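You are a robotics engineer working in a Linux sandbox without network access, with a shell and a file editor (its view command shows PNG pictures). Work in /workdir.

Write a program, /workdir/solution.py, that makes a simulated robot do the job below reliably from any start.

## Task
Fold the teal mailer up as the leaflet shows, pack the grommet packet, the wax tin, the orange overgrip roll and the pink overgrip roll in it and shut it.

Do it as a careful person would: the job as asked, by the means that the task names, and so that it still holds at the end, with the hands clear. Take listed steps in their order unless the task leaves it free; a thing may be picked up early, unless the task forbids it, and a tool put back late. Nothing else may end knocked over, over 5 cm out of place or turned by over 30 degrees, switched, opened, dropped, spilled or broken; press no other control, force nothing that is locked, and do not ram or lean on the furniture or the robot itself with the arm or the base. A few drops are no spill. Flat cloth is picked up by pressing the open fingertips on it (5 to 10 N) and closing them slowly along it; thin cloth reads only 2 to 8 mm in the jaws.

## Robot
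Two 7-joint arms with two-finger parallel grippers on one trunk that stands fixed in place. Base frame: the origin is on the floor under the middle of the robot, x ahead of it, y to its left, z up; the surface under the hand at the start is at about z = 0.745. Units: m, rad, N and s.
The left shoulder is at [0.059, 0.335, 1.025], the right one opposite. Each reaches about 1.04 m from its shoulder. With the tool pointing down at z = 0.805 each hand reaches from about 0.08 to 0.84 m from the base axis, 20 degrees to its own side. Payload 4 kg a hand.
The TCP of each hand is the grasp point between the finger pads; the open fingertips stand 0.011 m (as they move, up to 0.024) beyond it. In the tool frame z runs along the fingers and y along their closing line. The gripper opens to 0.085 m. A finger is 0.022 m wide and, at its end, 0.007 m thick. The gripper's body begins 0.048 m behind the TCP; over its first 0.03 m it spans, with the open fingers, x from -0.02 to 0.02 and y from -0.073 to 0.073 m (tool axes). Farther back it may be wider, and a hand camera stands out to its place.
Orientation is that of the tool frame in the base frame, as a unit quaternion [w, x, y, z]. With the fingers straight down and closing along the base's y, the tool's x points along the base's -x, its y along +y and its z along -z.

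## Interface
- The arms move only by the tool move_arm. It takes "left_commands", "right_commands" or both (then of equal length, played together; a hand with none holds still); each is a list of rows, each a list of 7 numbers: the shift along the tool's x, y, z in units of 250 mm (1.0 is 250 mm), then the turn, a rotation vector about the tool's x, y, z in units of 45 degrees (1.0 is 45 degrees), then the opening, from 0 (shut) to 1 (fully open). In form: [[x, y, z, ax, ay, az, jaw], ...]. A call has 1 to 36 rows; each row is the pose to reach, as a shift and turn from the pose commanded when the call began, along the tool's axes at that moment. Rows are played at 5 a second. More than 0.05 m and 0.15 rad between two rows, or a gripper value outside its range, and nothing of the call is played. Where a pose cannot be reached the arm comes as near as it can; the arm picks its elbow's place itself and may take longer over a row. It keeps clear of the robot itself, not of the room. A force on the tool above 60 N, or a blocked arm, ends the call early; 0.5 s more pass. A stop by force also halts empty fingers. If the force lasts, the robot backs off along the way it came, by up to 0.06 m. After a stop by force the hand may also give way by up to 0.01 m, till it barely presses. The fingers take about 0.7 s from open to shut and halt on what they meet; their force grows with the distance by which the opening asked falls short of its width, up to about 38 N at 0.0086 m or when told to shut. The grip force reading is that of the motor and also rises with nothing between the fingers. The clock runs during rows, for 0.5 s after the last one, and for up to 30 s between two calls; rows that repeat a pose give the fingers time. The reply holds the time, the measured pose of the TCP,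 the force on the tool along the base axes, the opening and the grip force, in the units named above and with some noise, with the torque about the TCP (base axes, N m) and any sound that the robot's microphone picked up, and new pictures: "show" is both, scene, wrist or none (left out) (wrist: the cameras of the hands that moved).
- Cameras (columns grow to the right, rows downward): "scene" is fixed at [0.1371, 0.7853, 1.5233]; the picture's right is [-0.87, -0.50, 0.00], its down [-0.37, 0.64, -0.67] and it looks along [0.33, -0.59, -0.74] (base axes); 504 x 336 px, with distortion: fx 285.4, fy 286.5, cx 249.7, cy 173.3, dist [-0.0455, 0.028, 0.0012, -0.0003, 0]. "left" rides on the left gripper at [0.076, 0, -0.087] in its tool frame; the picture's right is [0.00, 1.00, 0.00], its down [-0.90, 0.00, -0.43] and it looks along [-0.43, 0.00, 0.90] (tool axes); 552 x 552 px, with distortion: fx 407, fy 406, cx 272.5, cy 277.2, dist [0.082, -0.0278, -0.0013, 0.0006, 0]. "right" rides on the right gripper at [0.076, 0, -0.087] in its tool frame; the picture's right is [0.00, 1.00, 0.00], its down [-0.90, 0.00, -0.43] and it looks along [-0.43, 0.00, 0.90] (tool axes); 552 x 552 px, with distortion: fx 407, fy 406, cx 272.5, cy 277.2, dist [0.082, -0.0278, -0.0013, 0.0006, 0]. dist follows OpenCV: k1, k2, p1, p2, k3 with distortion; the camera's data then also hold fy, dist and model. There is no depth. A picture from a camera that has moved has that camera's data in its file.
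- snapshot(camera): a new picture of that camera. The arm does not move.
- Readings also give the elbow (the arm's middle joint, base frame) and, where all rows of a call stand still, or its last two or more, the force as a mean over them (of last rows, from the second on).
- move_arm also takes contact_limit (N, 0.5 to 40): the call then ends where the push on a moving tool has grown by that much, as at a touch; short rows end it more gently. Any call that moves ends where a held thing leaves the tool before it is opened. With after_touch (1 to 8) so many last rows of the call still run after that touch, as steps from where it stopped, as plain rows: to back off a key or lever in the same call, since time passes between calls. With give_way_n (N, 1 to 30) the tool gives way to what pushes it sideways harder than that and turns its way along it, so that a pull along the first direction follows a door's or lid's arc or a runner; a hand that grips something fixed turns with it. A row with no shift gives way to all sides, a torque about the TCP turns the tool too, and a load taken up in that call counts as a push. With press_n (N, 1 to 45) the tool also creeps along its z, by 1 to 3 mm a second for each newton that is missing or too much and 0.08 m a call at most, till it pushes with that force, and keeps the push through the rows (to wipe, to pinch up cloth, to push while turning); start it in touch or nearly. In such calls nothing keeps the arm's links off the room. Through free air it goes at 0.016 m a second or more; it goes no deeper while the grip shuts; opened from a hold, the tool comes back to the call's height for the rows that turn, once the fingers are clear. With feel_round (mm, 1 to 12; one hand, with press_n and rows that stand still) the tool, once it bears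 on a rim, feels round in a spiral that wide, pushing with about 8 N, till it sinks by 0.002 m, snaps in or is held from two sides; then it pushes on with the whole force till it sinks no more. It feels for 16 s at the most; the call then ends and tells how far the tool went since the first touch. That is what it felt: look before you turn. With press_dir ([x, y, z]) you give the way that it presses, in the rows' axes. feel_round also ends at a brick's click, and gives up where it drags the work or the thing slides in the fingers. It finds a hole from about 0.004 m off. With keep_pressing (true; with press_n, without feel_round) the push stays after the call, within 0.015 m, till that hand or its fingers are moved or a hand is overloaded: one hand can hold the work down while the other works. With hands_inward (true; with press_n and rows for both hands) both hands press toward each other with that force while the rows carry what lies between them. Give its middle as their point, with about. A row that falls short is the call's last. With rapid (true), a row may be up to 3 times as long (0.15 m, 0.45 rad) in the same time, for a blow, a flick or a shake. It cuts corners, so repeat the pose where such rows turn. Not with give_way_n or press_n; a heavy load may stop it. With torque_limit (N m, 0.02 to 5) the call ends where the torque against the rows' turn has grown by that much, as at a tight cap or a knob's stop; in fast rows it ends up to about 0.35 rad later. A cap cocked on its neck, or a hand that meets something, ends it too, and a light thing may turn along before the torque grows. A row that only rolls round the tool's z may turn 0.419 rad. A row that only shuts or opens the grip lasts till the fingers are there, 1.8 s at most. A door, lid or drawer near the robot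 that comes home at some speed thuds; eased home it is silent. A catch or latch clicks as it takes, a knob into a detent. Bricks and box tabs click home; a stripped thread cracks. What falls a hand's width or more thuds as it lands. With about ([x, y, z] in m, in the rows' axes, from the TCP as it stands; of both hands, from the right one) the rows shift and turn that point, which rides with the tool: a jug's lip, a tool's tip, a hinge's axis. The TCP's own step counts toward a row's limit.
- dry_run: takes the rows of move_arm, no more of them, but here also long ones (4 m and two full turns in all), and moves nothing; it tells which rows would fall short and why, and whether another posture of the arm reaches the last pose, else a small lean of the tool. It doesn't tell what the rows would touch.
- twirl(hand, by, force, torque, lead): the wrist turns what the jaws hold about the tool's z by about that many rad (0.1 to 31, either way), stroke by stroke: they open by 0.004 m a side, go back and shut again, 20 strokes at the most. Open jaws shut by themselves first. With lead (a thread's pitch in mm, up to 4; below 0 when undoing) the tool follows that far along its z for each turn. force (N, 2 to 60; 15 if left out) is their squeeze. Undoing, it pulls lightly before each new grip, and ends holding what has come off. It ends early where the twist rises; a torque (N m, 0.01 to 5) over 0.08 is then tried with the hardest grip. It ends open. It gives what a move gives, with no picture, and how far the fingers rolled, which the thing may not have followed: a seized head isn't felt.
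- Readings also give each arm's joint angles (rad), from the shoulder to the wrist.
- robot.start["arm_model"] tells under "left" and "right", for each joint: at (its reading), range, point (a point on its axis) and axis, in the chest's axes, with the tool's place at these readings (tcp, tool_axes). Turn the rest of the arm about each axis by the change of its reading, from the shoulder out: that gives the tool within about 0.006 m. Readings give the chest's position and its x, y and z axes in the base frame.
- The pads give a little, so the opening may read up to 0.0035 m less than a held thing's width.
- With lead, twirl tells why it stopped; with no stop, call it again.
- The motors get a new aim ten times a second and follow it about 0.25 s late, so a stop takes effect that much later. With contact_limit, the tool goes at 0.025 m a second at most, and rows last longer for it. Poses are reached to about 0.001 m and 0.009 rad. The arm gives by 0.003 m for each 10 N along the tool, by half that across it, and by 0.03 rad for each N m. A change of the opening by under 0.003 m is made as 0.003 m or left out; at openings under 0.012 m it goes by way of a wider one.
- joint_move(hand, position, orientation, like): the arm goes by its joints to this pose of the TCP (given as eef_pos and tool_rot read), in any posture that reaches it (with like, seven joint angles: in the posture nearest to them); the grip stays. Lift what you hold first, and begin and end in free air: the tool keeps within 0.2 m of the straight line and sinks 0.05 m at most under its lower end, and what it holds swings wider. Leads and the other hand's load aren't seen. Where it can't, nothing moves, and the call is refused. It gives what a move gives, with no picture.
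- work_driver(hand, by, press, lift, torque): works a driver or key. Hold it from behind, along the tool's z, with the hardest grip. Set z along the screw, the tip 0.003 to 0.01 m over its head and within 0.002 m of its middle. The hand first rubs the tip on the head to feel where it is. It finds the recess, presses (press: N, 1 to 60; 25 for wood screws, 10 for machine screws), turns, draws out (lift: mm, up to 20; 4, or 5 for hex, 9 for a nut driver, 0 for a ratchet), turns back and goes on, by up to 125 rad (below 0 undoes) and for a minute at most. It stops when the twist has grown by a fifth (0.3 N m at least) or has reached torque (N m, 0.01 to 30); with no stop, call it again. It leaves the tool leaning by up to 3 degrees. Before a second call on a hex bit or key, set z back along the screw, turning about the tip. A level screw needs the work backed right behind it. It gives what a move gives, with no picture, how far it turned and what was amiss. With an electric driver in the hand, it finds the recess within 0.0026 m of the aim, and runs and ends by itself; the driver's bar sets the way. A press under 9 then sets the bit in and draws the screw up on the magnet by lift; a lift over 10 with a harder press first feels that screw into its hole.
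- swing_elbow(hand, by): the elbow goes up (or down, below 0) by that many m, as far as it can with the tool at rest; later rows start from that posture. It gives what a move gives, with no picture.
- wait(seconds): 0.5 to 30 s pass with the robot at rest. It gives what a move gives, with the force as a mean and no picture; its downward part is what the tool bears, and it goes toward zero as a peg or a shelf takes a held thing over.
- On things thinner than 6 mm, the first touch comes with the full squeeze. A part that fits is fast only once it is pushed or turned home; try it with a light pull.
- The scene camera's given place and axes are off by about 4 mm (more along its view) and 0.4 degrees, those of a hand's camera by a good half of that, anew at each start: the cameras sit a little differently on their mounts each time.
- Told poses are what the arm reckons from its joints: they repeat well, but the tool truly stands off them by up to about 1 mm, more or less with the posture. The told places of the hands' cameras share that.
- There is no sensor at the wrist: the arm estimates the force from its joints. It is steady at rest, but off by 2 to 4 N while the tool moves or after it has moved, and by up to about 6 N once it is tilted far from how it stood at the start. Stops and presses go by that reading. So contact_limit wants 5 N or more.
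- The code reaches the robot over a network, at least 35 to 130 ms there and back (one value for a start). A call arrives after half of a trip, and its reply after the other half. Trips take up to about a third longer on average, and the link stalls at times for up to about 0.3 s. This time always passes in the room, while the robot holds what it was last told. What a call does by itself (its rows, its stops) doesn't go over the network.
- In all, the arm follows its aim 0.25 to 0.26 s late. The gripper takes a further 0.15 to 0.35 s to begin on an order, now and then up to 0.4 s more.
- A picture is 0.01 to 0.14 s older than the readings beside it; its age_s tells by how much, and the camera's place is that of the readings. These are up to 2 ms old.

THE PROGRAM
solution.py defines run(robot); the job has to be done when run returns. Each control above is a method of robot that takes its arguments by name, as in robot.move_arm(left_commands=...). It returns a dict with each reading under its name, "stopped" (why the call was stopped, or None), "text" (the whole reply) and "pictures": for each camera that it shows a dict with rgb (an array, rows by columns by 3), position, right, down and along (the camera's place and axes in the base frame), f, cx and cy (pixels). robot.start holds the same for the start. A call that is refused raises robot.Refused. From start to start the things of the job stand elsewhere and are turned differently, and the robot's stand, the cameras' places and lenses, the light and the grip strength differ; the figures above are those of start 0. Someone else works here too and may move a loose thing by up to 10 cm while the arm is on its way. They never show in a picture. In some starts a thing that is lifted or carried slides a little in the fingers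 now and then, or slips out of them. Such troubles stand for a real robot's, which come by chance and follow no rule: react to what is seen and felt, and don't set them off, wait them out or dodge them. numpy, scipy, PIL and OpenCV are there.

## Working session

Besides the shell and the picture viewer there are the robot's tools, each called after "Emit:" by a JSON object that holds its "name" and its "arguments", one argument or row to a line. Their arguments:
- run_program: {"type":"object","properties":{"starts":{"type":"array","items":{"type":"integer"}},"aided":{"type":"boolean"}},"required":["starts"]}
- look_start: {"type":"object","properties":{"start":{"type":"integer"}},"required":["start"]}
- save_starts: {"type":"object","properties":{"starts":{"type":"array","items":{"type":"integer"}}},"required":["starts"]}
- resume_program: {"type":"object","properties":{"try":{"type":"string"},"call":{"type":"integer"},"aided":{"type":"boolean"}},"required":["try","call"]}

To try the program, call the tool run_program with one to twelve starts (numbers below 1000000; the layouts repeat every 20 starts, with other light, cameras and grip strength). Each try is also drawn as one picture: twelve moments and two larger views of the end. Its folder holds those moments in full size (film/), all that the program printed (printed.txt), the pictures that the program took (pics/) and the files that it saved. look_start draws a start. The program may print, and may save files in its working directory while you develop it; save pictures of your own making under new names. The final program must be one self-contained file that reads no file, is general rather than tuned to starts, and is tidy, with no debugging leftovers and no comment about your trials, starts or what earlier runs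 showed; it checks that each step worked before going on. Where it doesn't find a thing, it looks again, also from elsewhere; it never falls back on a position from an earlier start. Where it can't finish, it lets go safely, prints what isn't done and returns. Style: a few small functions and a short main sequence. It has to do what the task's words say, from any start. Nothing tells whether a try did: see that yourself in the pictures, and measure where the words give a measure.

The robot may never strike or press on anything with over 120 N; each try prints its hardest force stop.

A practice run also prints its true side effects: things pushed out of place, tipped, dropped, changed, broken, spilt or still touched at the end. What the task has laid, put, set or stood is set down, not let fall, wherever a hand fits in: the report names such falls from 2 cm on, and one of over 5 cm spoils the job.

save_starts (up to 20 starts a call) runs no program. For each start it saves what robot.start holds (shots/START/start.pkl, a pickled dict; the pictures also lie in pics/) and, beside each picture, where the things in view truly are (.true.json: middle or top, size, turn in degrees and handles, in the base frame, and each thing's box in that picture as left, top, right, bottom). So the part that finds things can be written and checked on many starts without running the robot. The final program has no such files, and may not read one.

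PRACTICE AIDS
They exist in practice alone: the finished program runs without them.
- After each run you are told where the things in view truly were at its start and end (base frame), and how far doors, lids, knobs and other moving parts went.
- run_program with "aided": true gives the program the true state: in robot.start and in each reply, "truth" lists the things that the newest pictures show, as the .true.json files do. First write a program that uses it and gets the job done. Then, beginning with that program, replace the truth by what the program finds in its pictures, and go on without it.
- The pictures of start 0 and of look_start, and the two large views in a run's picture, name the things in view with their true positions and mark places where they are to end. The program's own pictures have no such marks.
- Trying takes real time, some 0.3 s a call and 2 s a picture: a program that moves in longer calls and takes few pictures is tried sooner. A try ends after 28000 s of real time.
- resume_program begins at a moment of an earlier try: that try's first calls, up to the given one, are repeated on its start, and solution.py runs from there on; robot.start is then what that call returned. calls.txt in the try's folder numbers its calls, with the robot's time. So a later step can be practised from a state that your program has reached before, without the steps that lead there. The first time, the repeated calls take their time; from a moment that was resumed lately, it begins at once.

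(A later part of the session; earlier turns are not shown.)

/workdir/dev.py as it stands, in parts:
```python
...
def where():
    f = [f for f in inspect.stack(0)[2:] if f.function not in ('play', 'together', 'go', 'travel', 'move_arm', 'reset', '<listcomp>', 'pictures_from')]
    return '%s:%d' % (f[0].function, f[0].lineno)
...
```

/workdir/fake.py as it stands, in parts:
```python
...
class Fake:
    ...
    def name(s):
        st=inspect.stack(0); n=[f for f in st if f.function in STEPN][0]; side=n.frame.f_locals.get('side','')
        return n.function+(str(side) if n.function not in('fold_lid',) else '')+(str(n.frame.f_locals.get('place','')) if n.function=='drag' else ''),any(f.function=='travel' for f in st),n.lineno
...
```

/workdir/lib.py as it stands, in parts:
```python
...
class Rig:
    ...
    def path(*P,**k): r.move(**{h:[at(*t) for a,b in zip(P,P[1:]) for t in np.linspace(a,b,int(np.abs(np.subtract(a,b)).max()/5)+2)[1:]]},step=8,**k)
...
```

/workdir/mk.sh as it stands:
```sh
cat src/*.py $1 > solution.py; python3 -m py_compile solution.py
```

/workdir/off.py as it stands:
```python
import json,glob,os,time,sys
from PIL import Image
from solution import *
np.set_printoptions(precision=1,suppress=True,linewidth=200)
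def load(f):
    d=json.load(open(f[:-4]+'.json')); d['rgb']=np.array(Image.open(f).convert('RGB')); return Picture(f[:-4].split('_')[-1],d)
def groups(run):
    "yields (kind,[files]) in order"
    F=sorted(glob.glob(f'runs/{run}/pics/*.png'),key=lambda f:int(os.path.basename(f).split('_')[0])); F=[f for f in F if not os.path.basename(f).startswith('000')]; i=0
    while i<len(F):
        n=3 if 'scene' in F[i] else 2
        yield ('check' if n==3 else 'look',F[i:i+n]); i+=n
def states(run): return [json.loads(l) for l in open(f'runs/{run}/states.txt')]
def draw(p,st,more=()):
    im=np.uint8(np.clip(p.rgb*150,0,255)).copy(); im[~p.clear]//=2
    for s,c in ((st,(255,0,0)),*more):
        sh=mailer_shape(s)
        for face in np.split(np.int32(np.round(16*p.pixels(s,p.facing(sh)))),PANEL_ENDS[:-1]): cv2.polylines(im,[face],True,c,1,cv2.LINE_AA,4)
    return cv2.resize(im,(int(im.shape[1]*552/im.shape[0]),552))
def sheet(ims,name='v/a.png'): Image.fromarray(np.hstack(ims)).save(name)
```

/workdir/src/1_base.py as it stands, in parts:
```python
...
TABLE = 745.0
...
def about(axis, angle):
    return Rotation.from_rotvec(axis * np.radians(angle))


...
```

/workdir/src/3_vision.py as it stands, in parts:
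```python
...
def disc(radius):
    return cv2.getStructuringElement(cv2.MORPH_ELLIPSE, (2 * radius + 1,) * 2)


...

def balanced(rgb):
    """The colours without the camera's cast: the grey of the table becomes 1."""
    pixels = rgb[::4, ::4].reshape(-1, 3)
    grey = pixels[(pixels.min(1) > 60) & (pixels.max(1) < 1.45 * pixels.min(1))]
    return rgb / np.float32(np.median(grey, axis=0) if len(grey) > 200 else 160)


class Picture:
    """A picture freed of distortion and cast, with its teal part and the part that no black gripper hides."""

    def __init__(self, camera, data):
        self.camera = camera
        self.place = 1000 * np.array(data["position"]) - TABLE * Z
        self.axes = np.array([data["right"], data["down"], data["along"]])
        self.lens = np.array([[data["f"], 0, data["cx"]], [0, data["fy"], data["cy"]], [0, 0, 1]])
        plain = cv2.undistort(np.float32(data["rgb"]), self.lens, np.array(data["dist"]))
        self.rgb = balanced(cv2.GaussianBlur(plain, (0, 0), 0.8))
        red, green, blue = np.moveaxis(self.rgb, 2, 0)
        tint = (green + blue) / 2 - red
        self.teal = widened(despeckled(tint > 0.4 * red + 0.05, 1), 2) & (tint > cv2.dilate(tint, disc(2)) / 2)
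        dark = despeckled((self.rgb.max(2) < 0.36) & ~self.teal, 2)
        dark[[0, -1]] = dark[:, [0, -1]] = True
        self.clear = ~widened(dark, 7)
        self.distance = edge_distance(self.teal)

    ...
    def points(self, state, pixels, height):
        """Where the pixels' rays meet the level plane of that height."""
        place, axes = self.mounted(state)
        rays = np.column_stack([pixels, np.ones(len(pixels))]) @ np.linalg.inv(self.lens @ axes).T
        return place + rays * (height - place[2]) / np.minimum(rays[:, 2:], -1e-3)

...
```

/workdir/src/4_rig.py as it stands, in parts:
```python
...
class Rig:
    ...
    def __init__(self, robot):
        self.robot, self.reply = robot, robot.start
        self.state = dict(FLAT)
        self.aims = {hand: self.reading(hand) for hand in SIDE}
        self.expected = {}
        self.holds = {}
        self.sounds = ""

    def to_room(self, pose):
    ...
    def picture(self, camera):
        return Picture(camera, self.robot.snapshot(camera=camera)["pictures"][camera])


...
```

View /workdir/v/a.png

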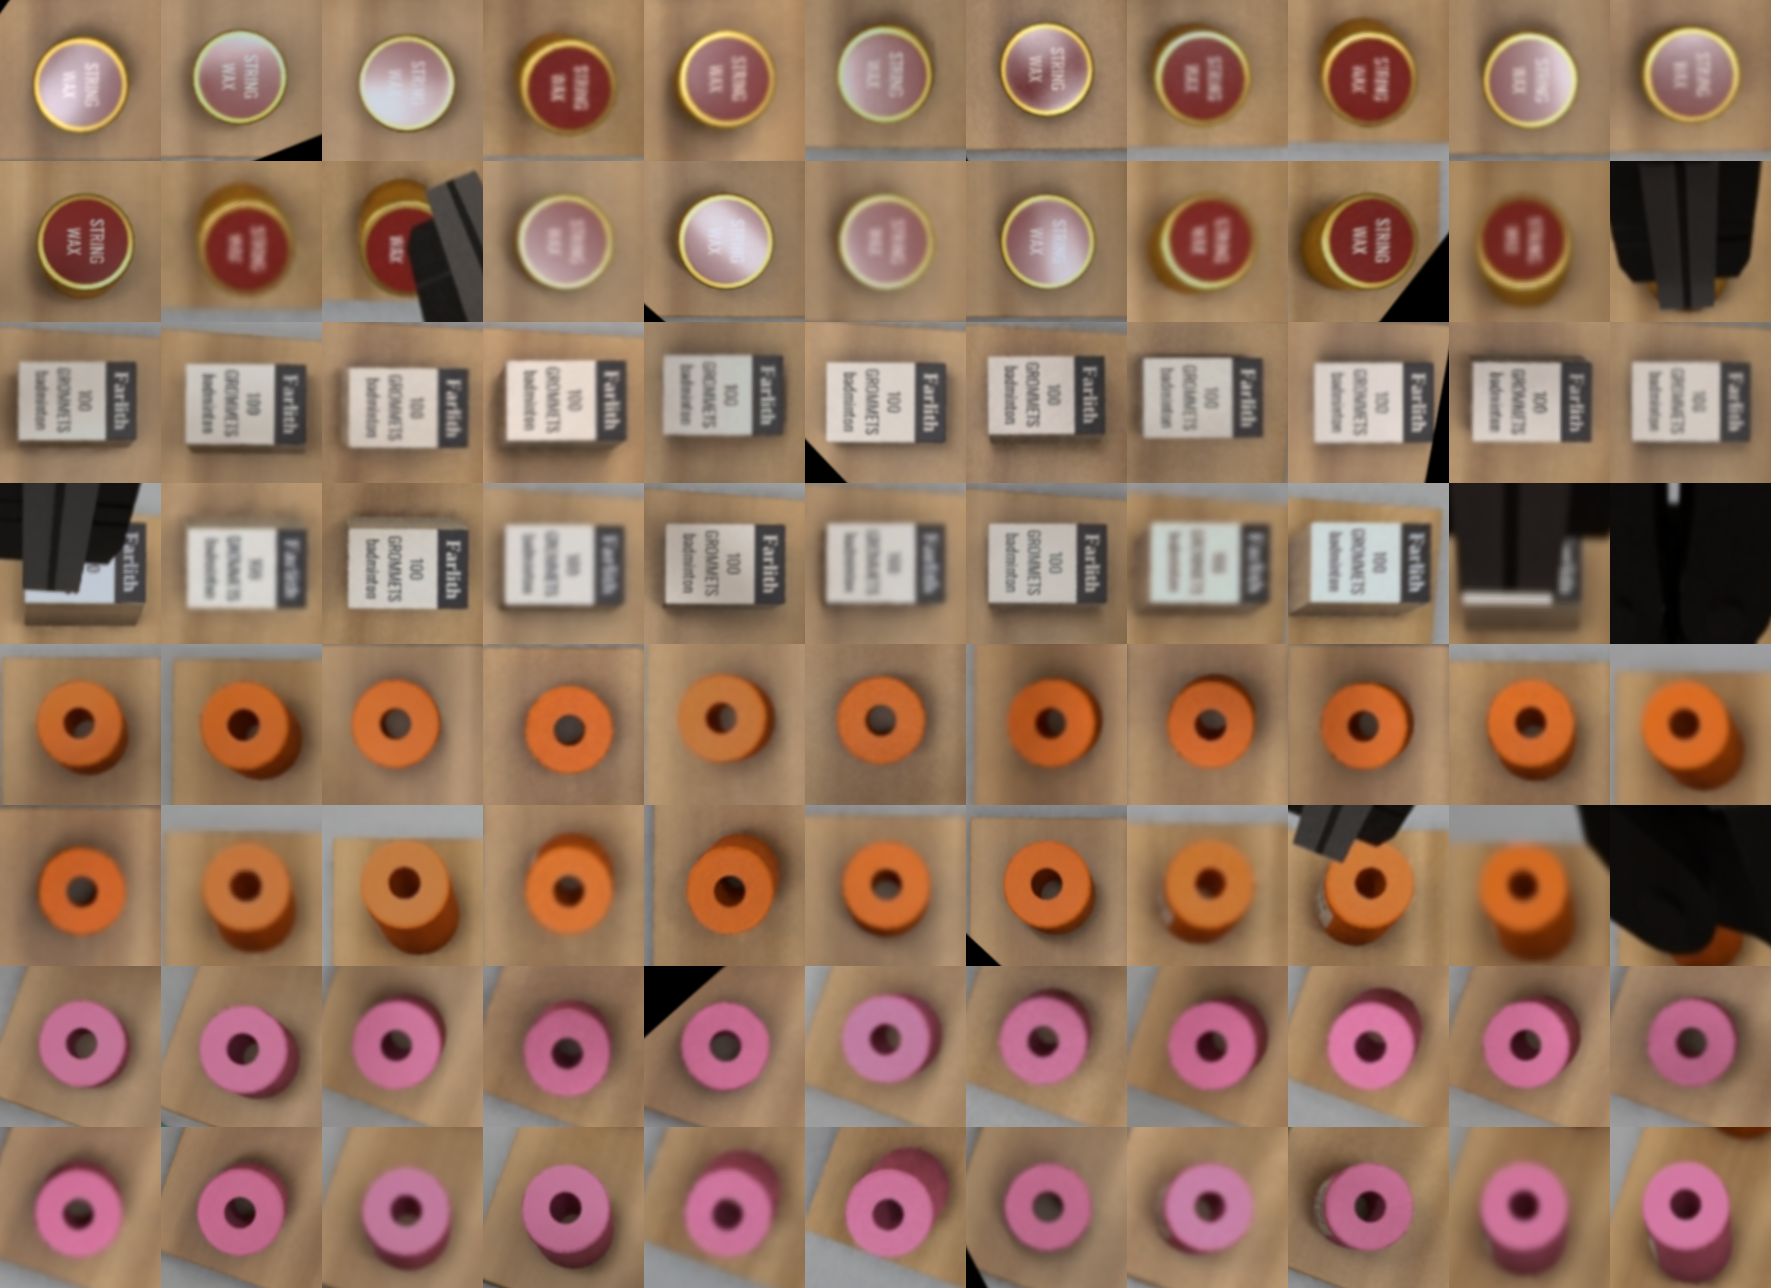

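```bash
cd /workdir && cat > t7.py <<'EOF'
from off import *
import pickle
for i in range(20):
    T={}
    for c in ('right','scene','left'):
        for t in json.load(open(f'shots/{i}/pics/000_{c}.true.json'))['things']: T[t['name']]=t
    o=[]
    for n in ('grommet packet','wax tin','orange overgrip roll','pink overgrip roll'):
        if n in T:
            c=1000*np.array(T[n]['centre']); o.append('%s(%d,%d) d%d'%(n[0],c[0],c[1],np.linalg.norm([c[0]-59,c[1]+335,1100-1025]))+(' yaw%d'%T[n]['yaw'] if n[0]=='g' else ''))
    print(i,*o)
print({n:(t['centre'],t.get('size')) for n,t in T.items() if 'mailer' not in n and 'centre' in t})
for f in sorted(glob.glob('runs/045_start10/pics/*right.png'))[:14]:
    rgb=np.array(Image.open(f).convert('RGB')).astype(float); px=rgb[::4,::4].reshape(-1,3); g=px[(px.min(1)>60)&(px.max(1)<1.45*px.min(1))]; print(f[-13:],len(g),np.median(g,0) if len(g) else '')
EOF
python3 t7.py; cat col.py | head -50; cat kin.py
```

```text
0 g(403,-127) d408 yaw-50 w(453,-195) d424 o(322,-187) d310 p(372,-254) d331
1 g(509,-232) d467 yaw163 w(431,-201) d402 o(545,-139) d529 p(467,-108) d472
2 g(522,-200) d488 yaw-177 w(438,-198) d409 o(524,-100) d526 p(440,-98) d454
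3 g(345,-217) d318 yaw75 w(373,-138) d378 o(439,-250) d396 p(467,-171) d446
4 g(311,-186) d302 yaw-4 w(394,-198) d369 o(297,-285) d254 p(380,-297) d331
5 g(454,-179) d431 yaw-18 w(531,-210) d493 o(416,-271) d370 p(494,-303) d442
6 g(429,-111) d438 yaw-58 w(469,-185) d442 o(341,-158) d341 p(381,-232) d346
7 g(373,-117) d389 yaw87 w(384,-34) d449 o(472,-130) d467 p(483,-46) d518
8 g(426,-178) d406 yaw-134 w(363,-234) d329 o(359,-104) d385 p(296,-160) d304
9 g(416,-265) d371 yaw-158 w(337,-292) d291 o(385,-170) d372 p(305,-197) d291
10 g(487,-274) d438 yaw-113 w(449,-349) d397 o(397,-229) d362 p(360,-304) d311
11 g(446,-135) d442 yaw1 w(529,-139) d514 o(441,-235) d401 p(525,-239) d481
12 g(429,-137) d426 yaw100 w(419,-53) d463 o(528,-126) d518 p(519,-42) d550
13 g(425,-108) d437 yaw8 w(509,-102) d512 o(431,-208) d400 p(515,-202) d480
14 g(380,-124) d391 yaw-99 w(361,-205) d337 o(282,-101) d331 p(263,-183) d265
15 g(406,-172) d390 yaw98 w(401,-89) d427 o(506,-166) d483 p(501,-82) d514
16 g(316,-123) d341 yaw-3 w(400,-133) d403 o(305,-222) d280 p(388,-232) d352
17 g(534,-302) d482 yaw-154 w(456,-333) d404 o(497,-209) d461 p(419,-240) d379
18 g(624,-186) d589 yaw-179 w(540,-181) d510 o(630,-86) d627 p(546,-81) d554
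19 g(406,-124) d412 yaw13 w(489,-110) d491 o(422,-222) d387 p(505,-209) d469
{'grommet packet': ([0.406, -0.124, 0.765], [0.04, 0.06, 0.022]), 'wax tin': ([0.489, -0.11, 0.764], [0.049, 0.049, 0.021]), 'orange overgrip roll': ([0.422, -0.222, 0.767], [0.044, 0.044, 0.026]), 'pink overgrip roll': ([0.505, -0.209, 0.767], [0.044, 0.044, 0.026]), 'order board': ([0.455, -0.164, 0.749], [0.17, 0.2, 0.009])}
000_right.png 12701 [149. 145. 136.]
008_right.png 6622 [145. 139. 128.]
014_right.png 6428 [153. 147. 135.]
020_right.png 6940 [156. 149. 137.]
025_right.png 2749 [151. 146. 135.]
051_right.png 6942 [157. 150. 138.]
056_right.png 722 [121. 119. 111.]
078_right.png 5929 [145. 139. 127.]
083_right.png 5366 [162. 156. 143.]
094_right.png 4617 [138. 131. 119.]
098_right.png 7835 [101.  96.  87.]
121_right.png 5873 [154. 147. 133.]
125_right.png 5853 [134. 131. 122.]
144_right.png 6107 [149. 142. 129.]
import numpy as np
from scipy.spatial.transform import Rotation as Rot
from scipy.spatial import cKDTree
from lib import aim,sd,cd,ext,unit
from kin import ARM
def prism(poly,x0,x1,d=4):
    P=np.array(poly,float); out=[]
    for a,b in zip(P,np.roll(P,-1,0)):
        n=int(np.linalg.norm(b-a)/d)+1; out+= [a+(b-a)*k/n for k in range(n)]
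    E=np.array(out); pts=[np.c_[np.full(len(E),x),E] for x in np.linspace(x0,x1,int((x1-x0)/d)+2)]
    G=np.stack(np.meshgrid(np.arange(P[:,0].min(),P[:,0].max(),d),np.arange(P[:,1].min(),P[:,1].max(),d)),-1).reshape(-1,2); G=G[sdf(P,G)<0]
    return np.vstack(pts+[np.c_[np.full(len(G),x),G] for x in(x0,x1)])
def sdf(P,Q):
    d=np.full(len(Q),1e9); ins=np.zeros(len(Q),bool)
    for a,b in zip(P,np.roll(P,-1,0)):
        e=b-a; t=np.clip((Q-a)@e/(e@e),0,1); d=np.minimum(d,np.linalg.norm(Q-a-t[:,None]*e,axis=1))
        if a[1]!=b[1]: ins^=((a[1]>Q[:,1])!=(b[1]>Q[:,1]))&(Q[:,0]<a[0]+(Q[:,1]-a[1])*e[0]/e[1])
    return np.where(ins,-d,d)
def rect(a,b,c,d): return [(a,c),(b,c),(b,d),(a,d)]
def cyl(r,h0,h1,d=7):
    a=np.arange(0,2*np.pi,d/r); return np.vstack([np.c_[r*np.cos(a),r*np.sin(a),0*a+h] for h in np.arange(h0,h1,d)])
_c={}
def grip(jaw):
    jaw=round(jaw,2)
    if jaw in _c: return _c[jaw]
    g=jaw*42.5; s=(ext(jaw)-ext(0))*1000; k=62+13*np.sqrt(jaw); kh=86+(103+13-86)*jaw**0.7+s
    m=lambda P:np.vstack([P,P*[1,-1,1]])
    parts={'pad':m(prism(rect(g,g+6.5,0,37),-11,11,2.5)),'back':m(prism(rect(g+6.5,g+12.5,6,41),-10,10,3)),
     'link':m(prism([(g+1,38),(g+14,40),(g+30,44),(k,kh-3),(k-3,kh+6),(40,104+s),(8,80+s)],-14,14)),
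     'link2':m(prism([(g*.7+2,60+s/2),(g*.7+18,60+s/2),(k-20,kh),(20,105+s),(2,85+s)],-19.5,19.5,5)),
     'palm':prism([(-20,72+s),(20,72+s),(42,104+s),(38,125+s),(-38,125+s),(-42,104+s)],-16,16,5),
     'body':cyl(38,125+s,168+s),'box':prism(rect(-16,16,106+s,143+s),-55,-30,6),
     'cam':np.vstack([prism(rect(-16,16,108+s,141+s),62,99,6),prism(rect(-5,5,130+s,152+s),36,62,6)]),
     'wrist':np.vstack([cyl(46,168+s,380+s,9),prism(rect(-46,46,168+s,200+s),0,80,8)])}
    _c[jaw]={n:P*[1,1,-1] for n,P in parts.items()}; return _c[jaw]
def hand(tip,R,jaw): return {n:R.apply(P)+tip for n,P in grip(jaw).items()}
EAR=[(0,2.5),(58,2.5),(62,6.5),(62,44.5),(37,58.5),(0,60.5)]
WING=[(0,2),(18.6,8.5),(30.6,23.5),(42.6,41.5),(53,59),(53,104),(0,122.5)]
def panels(B=0,F=0,L=0,K=0,**a):
    """name -> (origin, u, v, polygon); mid-plane"""
    X=np.array([1.,0,0]);Y=np.array([0,1.,0]);Z=np.array([0,0,1.]); o={}
    o['base']=(Z*1.5,X,Y,rect(-103,103,-66.5,66.5))
    d=lambda e,t:e*cd(t)+Z*sd(t); n=lambda e,t:-e*sd(t)+Z*cd(t)
    pb=Y*66.5+Z*1.5; pf=-Y*66.5+Z*1.5; pl=pb+63*d(Y,B); pk=pl+129.5*d(Y,B+L)
    o['B']=(pb,X,d(Y,B),rect(-100,100,0,63)); o['F']=(pf,X,d(-Y,F),rect(-100,100,0,61.5))
    o['L']=(pl,X,d(Y,B+L),rect(-92.4,92.4,0,129.5)); o['K']=(pk,X,d(Y,B+L+K),[(-87.4,0),(87.4,0),(87.4,40),(81,51),(68,56.5),(-68,56.5),(-81,51),(-87.4,40)])
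    for k,s in(('l',-1),('r',1)):
        g=lambda q:a.get(k+q,a.get(q,0)); e=s*X
        o[k+'be']=(pb+100*e,e*cd(g('be'))+n(Y,B)*sd(g('be')),d(Y,B),EAR); o[k+'fe']=(pf+100*e,e*cd(g('fe'))+n(-Y,F)*sd(g('fe')),d(-Y,F),EAR)
        o[k+'W']=(pl+92.4*e,e*cd(g('W'))+n(Y,B+L)*sd(g('W')),d(Y,B+L),WING)
import numpy as np,pickle
from scipy.spatial.transform import Rotation as Rot
S=pickle.load(open('/workdir/shots/0/start.pkl','rb'))
def rm(a,t):
    K=np.array([[0,-a[2],a[1]],[a[2],0,-a[0]],[-a[1],a[0],0]]); return np.eye(3)+np.sin(t)*K+(1-np.cos(t))*K@K
class Arm:
    def __init__(s,h):
        m=S['arm_model'][h]; c=np.array(S['chest position']); s.h=h
        s.q0=np.array(m['at']); s.lim=np.array(m['range']); s.P=np.array(m['point'])+c; s.A=np.array(m['axis']); s.A/=np.linalg.norm(s.A,axis=1)[:,None]
        s.t=np.array(m['tcp'])+c; s.R=Rot.from_matrix(np.array(m['tool_axes']).T).as_matrix()
    def fk(s,q):
        R=np.eye(3); t=np.zeros(3); P=[];A=[]
        for i in range(7):
            P.append(R@s.P[i]+t); A.append(R@s.A[i]); r=rm(s.A[i],q[i]-s.q0[i]); t=t+R@(s.P[i]-r@s.P[i]); R=R@r
        return R@s.t+t,R@s.R,np.array(P),np.array(A)
    def ik(s,q,p,R,n=40,gain=0.15):
        q=q.copy(); mid=s.lim.mean(1); half=(s.lim[:,1]-s.lim[:,0])/2
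        for it in range(n):
            t,Rt,P,A=s.fk(q); e=np.r_[p-t,0.3*Rot.from_matrix(R@Rt.T).as_rotvec()]
            if it>3 and np.linalg.norm(e)<1e-4: break
            J=np.vstack([np.cross(A,t-P).T,0.3*A.T]); W=np.ones(7)
            for k in range(2):
                Jw=J*W; Ji=Jw.T@np.linalg.inv(Jw@Jw.T+1e-4*np.eye(6)); dq=Ji@e
                if it<3:
                    u=(q-mid)/half; dq+=(np.eye(7)-Ji@Jw)@(-gain*np.sign(u)*np.clip(np.abs(u)-0.75,0,1)*4*W)
                out=((q+dq<s.lim[:,0])|(q+dq>s.lim[:,1]))
                if not out.any(): break
                W[out]=1e-3
            q=np.clip(q+dq*min(1,0.3/np.abs(dq).max()),s.lim[:,0],s.lim[:,1])
        t,Rt,P,A=s.fk(q); return q,np.linalg.norm(p-t),Rot.from_matrix(R@Rt.T).magnitude()
    def follow(s,q,p,R):
        t,Rt,_,_=s.fk(q); r=Rot.from_matrix(Rt.T@R).as_rotvec(); n=int(max(np.linalg.norm(p-t)/0.04,np.linalg.norm(r)/0.15))+1; w=0
        for k in range(1,n+1):
            q,e,a=s.ik(q,t+(p-t)*k/n,Rt@Rot.from_rotvec(r*k/n).as_matrix()); w=max(w,e+0.3*a)
        return q,w
ARM={h:Arm(h) for h in('left','right')}
if __name__=='__main__':
    a=ARM['left']
    for q,p,r in (([-0.253,0.281,-0.482,1.7,0.086,1.269,2.562],[0.4236,0.2725,1.0068],[-0.044,-0.165,0.985,-0.007]),([-0.023,0.539,-0.447,1.897,0.22,0.843,2.276],[0.4233,0.2019,0.8568],[-0.049,-0.166,0.985,-0.006])):
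        print(a.fk(np.array(q))[0],p); print(a.follow(a.q0,np.array(p),Rot.from_quat(r[1:]+r[:1]).as_matrix()),q)
```

```bash
cd /workdir && cut -c1-250 runs/037_start11/log.txt | grep -v TRUE | tail -32; cat runs/037_start11/printed.txt | tail; ls runs/037_start11/film runs/037_start11/pics | tail -30
```

```text
#12  L[-200.   -20.   190.4] d[0.  0.  0.4] a0.3 F[ 1. -0. -0.] 
#13 snap right
#14  R[ 294.2 -109.2   13.4] d[-0.5  0.4 -0.6] a0.1 F[0. 0. 1.] 
#15  R[ 294.8 -109.2   14.1] d[0.1 0.4 0.1] a0.1 F[-0.  0.  1.] 
   w 39.0 22.2
#16  R[-27.8 -23.5  14. ] d[0.2 0.5 5.5] a0.3 F[ 2. -3.  8.] 
   w 39.0 [ 2. -3.  8.]
#17  R[-28.  -23.5   8.1] d[ 0.   0.5 -0.4] a0.3 F[ 0. -1.  1.] 
#18  R[-28.4 -24.3 119. ] d[-0.4 -0.3  0.5] a0.3 F[-1. -1.  0.] 
#19  R[302.6 -27.4  14.4] d[-0.4 -0.5  0.4] a0.2 F[-0. -0.  1.] 
#20  R[302.5 -26.7  14.7] d[-0.5  0.2  0.7] a0.3 F[-0. -2.  2.] 
   w 48.3 20.3
#21  R[ 28.  -28.2   8.8] d[ 0.  -0.2  0.3] a0.2 F[-1. -1. -0.] 
   w 48.3 [-1. -1. -0.]
#22  R[ 27.9 -27.6   8.8] d[-0.1  0.4  0.3] a0.3 F[-1. -0.  0.] 
#23  R[ 28.3 -27.3 118.8] d[0.3 0.7 0.3] a0.3 F[ 1. -1.  1.] 
#24  R[ 393.9 -120.2   13.8] d[-0.4 -0.4 -0.2] a0.1 F[-0. -2. -0.] 
#25  R[ 394.6 -119.7   14.4] d[0.4 0.1 0.4] a0.2 F[ 0. -1.  4.] 
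   w 40.6 15.1
#26  R[232.4 -61.3 101.3] d[260.4 -93.3  92.8] a0.3 F[-0. -0. -1.] heard: thud stopped in row 9 (right hand): the held thing left the tool; the commanded pose is now the measured one 
   w 38.4 [-0. -0. -1.]
#27  R[-27.7  31.3   7.5] d[ 0.3 -0.7 -1. ] a0.4 F[-0. -1. -1.] 
#28  R[-28.6  31.  118.3] d[-0.6 -1.  -0.2] a0.2 F[-0. -0.  1.] 
#29  R[402.6 -36.7  14.3] d[-0.  -0.6  0.3] a0.3 F[-1. -1.  1.] 
#30  R[402.9 -36.   13.8] d[ 0.2  0.1 -0.2] a0.5 F[-0. -1.  1.] 
   w 40.6 9.0
#31  R[23.9 24.4 24.6] d[-4.1  0.4 16.1] a2.2 F[ 6. -9. 21.] 
   w 40.6 [ 6. -9. 21.]
#32  R[25.7 26.5 24.2] d[-2.3  2.5 15.7] a2.6 F[ 6. -6. 19.] 
#33  R[ 27.8  22.5 119. ] d[-0.2 -1.5  0.5] a0.3 F[ 0. -1.  0.] 
#34 snap right
#35 snap scene

runs/037_start11/pics:
198_scene.json
198_scene.png
199_scene.json
199_scene.png
203_scene.json
203_scene.png
204_scene.json
204_scene.png
207_scene.json
207_scene.png
210_left.json
210_left.png
210_scene.json
210_scene.png
211_right.json
211_right.png
216_scene.json
216_scene.png
221_scene.json
221_scene.png
226_scene.json
226_scene.png
231_scene.json
231_scene.png
232_right.json
232_right.png
233_scene.json
233_scene.png
```

View /workdir/runs/037_start11/film.png

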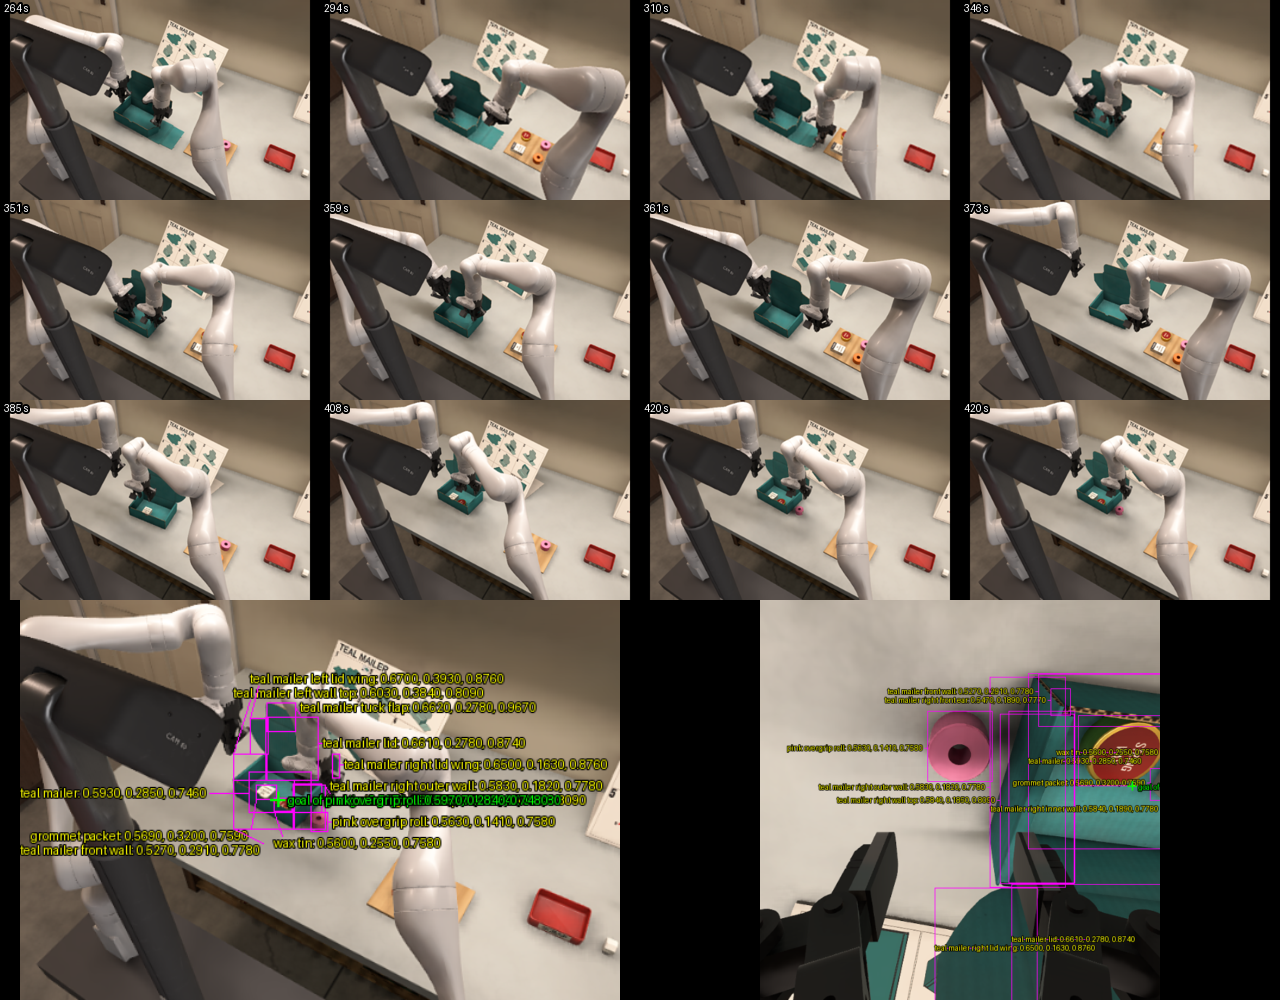

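```bash
cd /workdir
python3 - <<'EOF'
import re
p='src/3_vision.py'; s=open(p).read()
s=s.replace('''def balanced(rgb):
    """The colours without the camera's cast: the grey of the table becomes 1."""
    pixels = rgb[::4, ::4].reshape(-1, 3)
    grey = pixels[(pixels.min(1) > 60) & (pixels.max(1) < 1.45 * pixels.min(1))]
    return rgb / np.float32(np.median(grey, axis=0) if len(grey) > 200 else 160)
''','''def table_grey(rgb):
    """How a camera renders the grey of the table, which fills much of this picture."""
    pixels = rgb[::4, ::4].reshape(-1, 3)
    grey = pixels[(pixels.min(1) > 60) & (pixels.max(1) < 1.45 * pixels.min(1))]
    return np.float32(np.median(grey, axis=0) if len(grey) > 200 else 160)
''')
s=s.replace("def __init__(self, camera, data):","def __init__(self, camera, data, grey):")
s=s.replace("self.rgb = balanced(cv2.GaussianBlur(plain, (0, 0), 0.8))","self.rgb = cv2.GaussianBlur(plain, (0, 0), 0.8) / grey")
s+='''# ---------------------------------------------------------------- seeing the things

Thing = namedtuple("Thing", "name width height zones")
Spot = namedtuple("Spot", "x y base yaw")
GRID = np.mgrid[-44:45, -44:45]


def ring(inner, outer):
    return (np.hypot(*GRID) >= inner) & (np.hypot(*GRID) < outer)


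def patch(half_width, start, end):
    return (np.abs(GRID[0]) <= half_width) & (GRID[1] >= start) & (GRID[1] < end)


def roll(colour):
    return Thing(colour + " roll", 44, 26, [(ring(7.5, 22), colour, 1), (ring(0, 7), colour, 0), (ring(22, 27), colour, 0)])


# A thing is known by the zones of its top: each has a colour (1) or lacks it (0).
PACKET = Thing("grommet packet", 40, 22, [(patch(20, -30, 15), "cream", 1), (patch(20, 15, 30), "black", 1),
                                          (patch(25, -35, 15) & ~patch(20, -30, 15), "cream", 0)])
TIN = Thing("wax tin", 49, 21, [(ring(0, 20), "wine", 1), (ring(21, 24.5), "gold", 1)])
THINGS = [PACKET, TIN, roll("orange"), roll("pink")]


def colours(rgb):
    """Masks of the colours that the things and their board have. Of a colour, only the lit upper faces count."""
    red, green, blue = np.moveaxis(rgb + 0.02, 2, 0)
    reddish, yellowish, light = (red - green) / (red + green), (green - blue) / (green + blue), rgb.max(2)

    def lit(mask, part):
        return mask & (light > part * cv2.dilate(light * mask, np.ones((31, 31))))
    plain = (np.abs(reddish) < 0.07) & (np.abs(yellowish) < 0.08)
    return {"orange": lit((reddish > 0.2) & (yellowish > 0.22), 0.75), "pink": lit((reddish > 0.14) & (yellowish < -0.07), 0.75),
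            "wine": (reddish > 0.02) & (yellowish > -0.07) & (yellowish < 0.06 + reddish / 6),
            "gold": (reddish > -0.04) & (yellowish > 0.08 + reddish / 4),
            "cream": cv2.morphologyEx(np.uint8(lit(plain & (light > 0.6), 0.84)), cv2.MORPH_CLOSE, disc(4)) > 0,
            "black": cv2.morphologyEx(np.uint8((light < 0.55) & (reddish > -0.15)), cv2.MORPH_CLOSE, disc(3)) > 0,
            "wood": (reddish > 0.05) & (reddish < 0.17) & (yellowish > 0.08)}


def likeness(thing, masks, yaw):
    """For each place of a plan view, how much it looks like the thing with that turn."""
    turn, score = cv2.getRotationMatrix2D((44, 44), float(yaw), 1), 1
    for zone, colour, has in thing.zones:
        zone = cv2.warpAffine(np.float32(zone), turn, zone.shape)
        score = score * cv2.filter2D(np.float32(masks[colour] == has), -1, zone / zone.sum())
    return score


def locate(thing, picture, state):
    """Where in the room the thing stands, and on how high a base; None if the picture does not show it."""
    middle = picture.points(state, [[276, 170]], 0)[0]
    plan = np.dstack([*np.mgrid[-270:271, -270:271] + middle[:2, None, None], np.full((541, 541), thing.height + 6)])
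    pixels = np.float32(picture.pixels(state, plan.reshape(-1, 3))).reshape(541, 541, 2)
    masks = colours(cv2.remap(picture.rgb, pixels, None, cv2.INTER_LINEAR, borderValue=(0, 1, 1)))
    yaw = 0
    for turns in (range(0, 360, 12), range(-8, 9, 2)) if thing is PACKET else ():
        yaw = max((yaw + turn for turn in turns), key=lambda yaw: likeness(thing, masks, yaw).max())
    score = cv2.GaussianBlur(likeness(thing, masks, yaw), (0, 0), 1)
    best = np.unravel_index(score.argmax(), score.shape)
    locate.score = score[best], np.where(np.hypot(*(np.indices(score.shape) - np.array(best)[:, None, None])) > 40, score, 0).max()
    if score[best] < 0.3:
        return None
    base = 9 if cv2.filter2D(np.float32(masks["wood"]), -1, ring(34, 44) / ring(34, 44).sum())[best] > 0.35 else 0
    return Spot(*picture.points(state, [pixels[best]], thing.height + base)[0, :2], base, yaw)


'''
open(p,'w').write(s)
p='src/4_rig.py'; s=open(p).read()
s=s.replace('''        self.expected = {}
        self.holds = {}
        self.sounds = ""
''','''        self.greys = {camera: table_grey(data["rgb"]) for camera, data in robot.start["pictures"].items()}
        self.expected, self.holds, self.packed = {}, {}, {}
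        self.sounds, self.warned = "", False
''')
s=s.replace('''["pictures"][camera])''','''["pictures"][camera], self.greys[camera])''')
open(p,'w').write(s)
s=open('off.py').read()
s=s.replace("return Picture(f[:-4].split('_')[-1],d)","c=f[:-4].split('_')[-1]; g=os.path.dirname(f)+f'/000_{c}.png'; return Picture(c,d,table_grey(np.array(Image.open(g if os.path.exists(g) else f).convert('RGB'))))")
open('off.py','w').write(s)
EOF
sh mk.sh; cat > t6.py <<'EOF'
from off import *
import pickle
D=[]
for i in range(20):
    D.append((f's{i}',load(f'shots/{i}/pics/000_right.png'),json.load(open(f'shots/{i}/pics/000_right.true.json'))['things']))
for s in (0,2,5,8,14,17,18):
    V=pickle.load(open(f'runs/043_start{s}/views.pkl','rb')); g=table_grey(np.array(Image.open(f'shots/{s}/pics/000_right.png').convert('RGB')))
    for k in (1,7): D.append((f'v{s}.{k}',Picture(V[k][0],V[k][1],g),V[k][2]))
t0=time.time()
for n,p,T in D:
    o=[]
    for th in THINGS:
        t=[t for t in T if t['name'].split()[0]==th.name.split()[0]]; s=locate(th,p,{}); sc=locate.score
        vis=False
        if t:
            c=1000*np.array(t[0]['centre'])-TABLE*Z; uv=p.pixels({},c[None])[0]; vis=uv.min()>35 and uv.max()<515 and uv[1]<300
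        e='' if s is None else '(%.0f,%.0f,b%d%s)'%(s.x-c[0],s.y-c[1],s.base,',%.0f'%((s.yaw-t[0]['yaw']+180)%360-180) if th is PACKET else '') if t else 'FALSE'
        o.append('%-32s'%('%s%s %.2f/%.2f %s'%(th.name[0],'*' if vis else ' ',*sc,e)))
    print('%-6s'%n,*o)
print((time.time()-t0)/len(D))
EOF
python3 t6.py
```

```text
s0     g  0.40/0.32 (367,248,b0,-94)    w* 0.91/0.25 (1,-2,b9)           o  0.00/0.00                     p  0.00/0.00                    
s1     g* 0.61/0.27 (2,1,b9,-1)         w* 0.84/0.34 (2,0,b9)            o* 0.86/0.03 (1,0,b9)            p* 0.85/0.03 (1,-1,b9)          
s2     g* 0.66/0.29 (-0,-2,b9,-1)       w* 0.50/0.24 (-2,-2,b9)          o* 0.83/0.04 (-1,-1,b9)          p* 0.85/0.03 (-1,-1,b9)         
s3     g  0.51/0.26 (340,202,b0,119)    w  0.42/0.11 (10,-2,b9)          o* 0.83/0.04 (4,-1,b9)           p* 0.85/0.03 (3,-1,b9)          
s4     g  0.46/0.27 (472,-364,b0,-12)   w  0.15/0.01                     o  0.01/0.00                     p  0.00/0.00                    
s5     g* 0.47/0.32 (264,67,b0,22)      w* 0.88/0.40 (5,2,b9)            o* 0.84/0.12 (4,1,b9)            p* 0.84/0.04 (3,1,b9)           
s6     g* 0.40/0.31 (1,2,b9,0)          w* 0.92/0.44 (1,2,b9)            o  0.21/0.01                     p* 0.84/0.03 (-0,0,b9)          
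s7     g* 0.55/0.30 (0,-3,b9,-1)        w* 0.87/0.26 (1,-3,b9)           o* 0.83/0.04 (0,-3,b9)           p* 0.84/0.03 (0,-4,b9)          
s8     g* 0.45/0.39 (0,-1,b9,0)         w  0.35/0.23 (58,72,b9)          o  0.00/0.00                     p  0.00/0.00                    
s9     g  0.57/0.36 (373,-324,b0,110)   w  0.06/0.01                     o  0.00/0.00                     p  0.00/0.00                    
s10    g* 0.66/0.32 (1,4,b9,1)          w* 0.92/0.42 (3,4,b9)            o  0.49/0.07 (4,2,b9)            p  0.00/0.00                    
s11    g* 0.57/0.32 (-2,-2,b9,-1)       w* 0.87/0.21 (-2,-2,b9)          o* 0.85/0.05 (-2,-2,b9)          p* 0.85/0.03 (-2,-2,b9)         
s12    g* 0.47/0.29 (-4,-0,b9,0)        w* 0.89/0.38 (-2,0,b9)           o* 0.84/0.03 (-2,-1,b9)          p* 0.85/0.03 (-3,-1,b9)         
s13    g* 0.63/0.30 (-0,1,b9,2)         w* 0.87/0.38 (0,1,b9)            o* 0.85/0.13 (1,2,b9)            p* 0.84/0.03 (-1,1,b9)          
s14    g* 0.58/0.45 (296,257,b0,-35)    w* 0.90/0.28 (1,-1,b9)           o  0.00/0.00                     p  0.00/0.00                    
s15    g* 0.59/0.22 (3,0,b9,-2)         w* 0.78/0.38 (4,0,b9)            o* 0.85/0.03 (3,1,b9)            p* 0.85/0.03 (2,0,b9)           
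s16    g* 0.59/0.24 (-3,1,b9,1)         w* 0.91/0.41 (-3,1,b9)           o* 0.77/0.03 (-2,-0,b9)          p* 0.84/0.03 (-2,1,b9)          
s17    g* 0.41/0.38 (1,-0,b9,0)         w* 0.91/0.15 (1,-0,b9)           o* 0.84/0.03 (1,-0,b9)           p* 0.85/0.03 (1,0,b9)           
s18    g* 0.41/0.30 (0,3,b9,-1)         w* 0.87/0.40 (1,3,b9)            o* 0.83/0.06 (-0,3,b9)           p* 0.85/0.03 (-0,2,b9)          
s19    g* 0.44/0.22 (-3,-1,b9,3)        w* 0.87/0.44 (-1,-1,b9)          o* 0.85/0.10 (-2,-1,b9)          p* 0.85/0.03 (-2,-1,b9)         
v0.1   g* 0.35/0.20 (2,-3,b9,0)         w* 0.81/0.41 (2,-2,b9)           o* 0.84/0.14 (3,-2,b9)           p* 0.84/0.03 (2,-3,b9)          
v0.7   g* 0.55/0.32 (2,-2,b9,0)         w* 0.92/0.42 (1,-2,b9)           o  0.71/0.10 (3,-1,b9)           p* 0.85/0.03 (1,-2,b9)          
v2.1   g* 0.26/0.26                     w* 0.83/0.12 (-4,-3,b9)          o* 0.83/0.04 (-1,-3,b9)          p* 0.84/0.03 (-2,-3,b9)         
v2.7   g  0.37/0.30 (55,66,b0,-3)       w* 0.91/0.19 (-0,-2,b9)          o  0.81/0.05 (1,-1,b9)           p* 0.85/0.03 (-0,-1,b9)         
v5.1   g* 0.26/0.19                     w* 0.81/0.13 (5,1,b9)            o* 0.82/0.20 (3,1,b9)            p* 0.83/0.04 (3,2,b9)           
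v5.7   g* 0.52/0.33 (4,2,b9,0)          w  0.58/0.29 (5,0,b9)            o* 0.82/0.20 (3,2,b9)            p* 0.83/0.03 (2,2,b9)           
v8.1   g* 0.27/0.20                     w* 0.83/0.18 (-1,-1,b9)          o* 0.85/0.03 (1,0,b9)            p* 0.85/0.03 (1,-1,b9)          
v8.7   g* 0.57/0.31 (1,-1,b9,0)         w* 0.71/0.43 (1,-0,b9)           o* 0.84/0.03 (1,0,b9)            p  0.07/0.00                    
v14.1  g* 0.35/0.25 (-114,134,b0,-171)  w* 0.88/0.23 (-0,-1,b9)          o* 0.85/0.04 (1,0,b9)            p  0.76/0.03 (1,1,b9)           
v14.7  g* 0.44/0.33 (1,-0,b9,-1)        w* 0.77/0.38 (1,-1,b9)           o  0.00/0.00                     p  0.00/0.00                    
v17.1  g* 0.32/0.24 (143,198,b0,-36)    w* 0.83/0.17 (1,-1,b9)           o* 0.82/0.12 (1,-1,b9)           p* 0.83/0.03 (1,-0,b9)          
v17.7  g  0.42/0.31 (39,77,b0,94)       w* 0.91/0.28 (1,-1,b9)           o  0.80/0.19 (0,-0,b9)           p* 0.86/0.03 (0,0,b9)           
v18.1  g  0.42/0.15 (58,88,b0,-9)       w* 0.76/0.35 (1,3,b9)            o  0.82/0.23 (-0,3,b9)           p* 0.83/0.03 (-1,3,b9)          
v18.7  g  0.37/0.25 (-19,-65,b0,95)     w  0.42/0.37 (-17,6,b9)          o  0.29/0.03                     p  0.83/0.04 (0,3,b9)           
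1.3933324883965885
```

```bash
cd /workdir && cat > t8.py <<'EOF'
from off import *
import pickle
D=[]
for i in range(20):
    D.append((f's{i}',load(f'shots/{i}/pics/000_right.png'),json.load(open(f'shots/{i}/pics/000_right.true.json'))['things']))
for s in (0,2,5,8,14,17,18):
    V=pickle.load(open(f'runs/043_start{s}/views.pkl','rb')); g=table_grey(np.array(Image.open(f'shots/{s}/pics/000_right.png').convert('RGB')))
    for k in (1,7): D.append((f'v{s}.{k}',Picture(V[k][0],V[k][1],g),V[k][2]))
A=[];B=[];prof=[]
for n,p,T in D:
    t=[t for t in T if t['name'].startswith('grommet')]
    if not t: continue
    t=t[0]; c=1000*np.array(t['centre'])-TABLE*Z; uv=p.pixels({},c[None])[0]
    if not(uv.min()>35 and uv.max()<515 and uv[1]<300): continue
    s=locate(PACKET,p,{}); g=np.mgrid[-50:51,-50:51]
    if s and np.hypot(s.x-c[0],s.y-c[1])<8: c[:2]=s.x,s.y
    W=about(Z,t['yaw']).apply(np.c_[g[0].ravel(),g[1].ravel(),0*g[0].ravel()+31])+[c[0],c[1],0]
    im=cv2.remap(p.rgb,np.float32(p.pixels({},W)).reshape(101,101,2),None,cv2.INTER_LINEAR); m=colours(im)
    A.append(np.uint8(np.clip(im*150,0,255))); B.append(np.uint8(255*np.dstack([m['cream'],m['black'],m['wood']]))); prof.append(im.max(2))
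k=len(A)//2
Image.fromarray(np.vstack([np.hstack(A[:k]),np.hstack(B[:k]),np.hstack(A[k:2*k]),np.hstack(B[k:2*k])])).resize((k*150,600)).save('v/a.png')
np.set_printoptions(precision=2,linewidth=250); M=np.median(prof,0); print(M[26:75:4,16:86:3])
print(np.array([[q[36:65,67:78].mean(),q[33:68,22:62].mean(),q[33:68,22:26].mean()] for q in prof]).T)
EOF
python3 t8.py
```

```text
[[1.14 1.12 1.05 1.   0.96 0.94 0.93 0.94 0.94 0.93 0.93 0.93 0.94 0.95 0.98 0.98 1.   1.01 1.02 1.04 1.07 1.09 1.16 1.16]
 [1.1  1.07 1.1  1.09 1.08 1.07 1.07 1.1  1.1  1.09 1.09 1.1  1.09 1.12 1.12 1.12 1.   0.75 0.76 0.78 0.8  0.92 1.11 1.15]
 [1.05 0.97 1.37 1.45 1.41 1.36 1.38 1.45 1.24 1.13 1.26 1.46 1.46 1.45 1.46 1.46 1.09 0.45 0.47 0.47 0.45 0.56 1.03 1.1 ]
 [0.93 0.9  1.37 1.45 1.35 1.   1.25 1.41 1.21 1.03 1.17 1.43 1.45 1.45 1.45 1.45 1.09 0.47 0.81 0.88 0.64 0.54 0.97 1.07]
 [0.92 0.89 1.36 1.45 1.35 0.97 1.24 1.43 1.2  1.06 1.19 1.43 1.45 1.45 1.45 1.44 1.1  0.46 0.84 0.66 0.46 0.55 0.96 1.03]
 [0.92 0.88 1.37 1.44 1.36 1.01 1.2  1.41 1.26 1.01 1.2  1.4  1.15 1.09 1.38 1.44 1.11 0.47 0.87 0.77 0.44 0.52 0.93 1.02]
 [0.91 0.88 1.38 1.45 1.34 1.01 1.23 1.41 1.21 0.96 1.14 1.38 1.1  1.09 1.3  1.44 1.12 0.46 0.62 0.84 0.52 0.53 0.93 1.02]
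 [0.92 0.88 1.37 1.45 1.36 1.   1.23 1.42 1.22 1.   1.22 1.38 1.12 1.1  1.32 1.43 1.1  0.47 0.92 0.9  0.64 0.54 0.93 1.01]
 [0.92 0.9  1.38 1.45 1.36 1.1  1.2  1.41 1.24 1.13 1.16 1.42 1.44 1.42 1.43 1.44 1.12 0.47 0.92 0.96 0.49 0.55 0.94 1.01]
 [0.94 0.92 1.4  1.45 1.37 0.98 1.28 1.44 1.28 1.19 1.17 1.42 1.45 1.44 1.44 1.45 1.1  0.47 0.86 0.94 0.53 0.55 0.94 1.02]
 [0.98 0.95 1.4  1.46 1.45 1.41 1.4  1.45 1.32 1.25 1.3  1.42 1.45 1.45 1.45 1.45 1.11 0.45 0.47 0.45 0.44 0.53 0.96 1.02]
 [1.   0.93 1.03 1.05 1.04 1.05 1.06 1.07 1.06 1.06 1.06 1.05 1.06 1.06 1.07 1.09 0.89 0.67 0.61 0.6  0.62 0.76 1.01 1.05]
 [1.05 0.97 0.85 0.77 0.74 0.75 0.77 0.77 0.78 0.77 0.76 0.75 0.77 0.81 0.84 0.85 0.87 0.88 0.89 0.89 0.97 1.03 1.05 1.08]]
[[0.65 0.64 0.75 0.76 0.69 0.74 0.6  0.69 0.75 0.64 0.7  0.59 0.68 0.7  0.72 0.71 0.68 0.7  0.79 0.83 0.77 0.79 0.7  0.83 0.76 0.81]
 [1.16 1.18 1.27 1.42 1.16 1.34 1.24 1.22 1.35 1.22 1.27 1.32 1.24 1.3  1.33 1.36 1.29 1.36 1.34 1.43 1.44 1.41 1.18 1.44 1.44 1.45]
 [1.24 1.32 1.2  1.57 1.24 1.48 1.36 1.32 1.45 1.35 1.36 1.44 1.36 1.43 1.46 1.5  1.4  1.55 1.29 1.37 1.57 1.52 1.29 1.53 1.56 1.49]]
```

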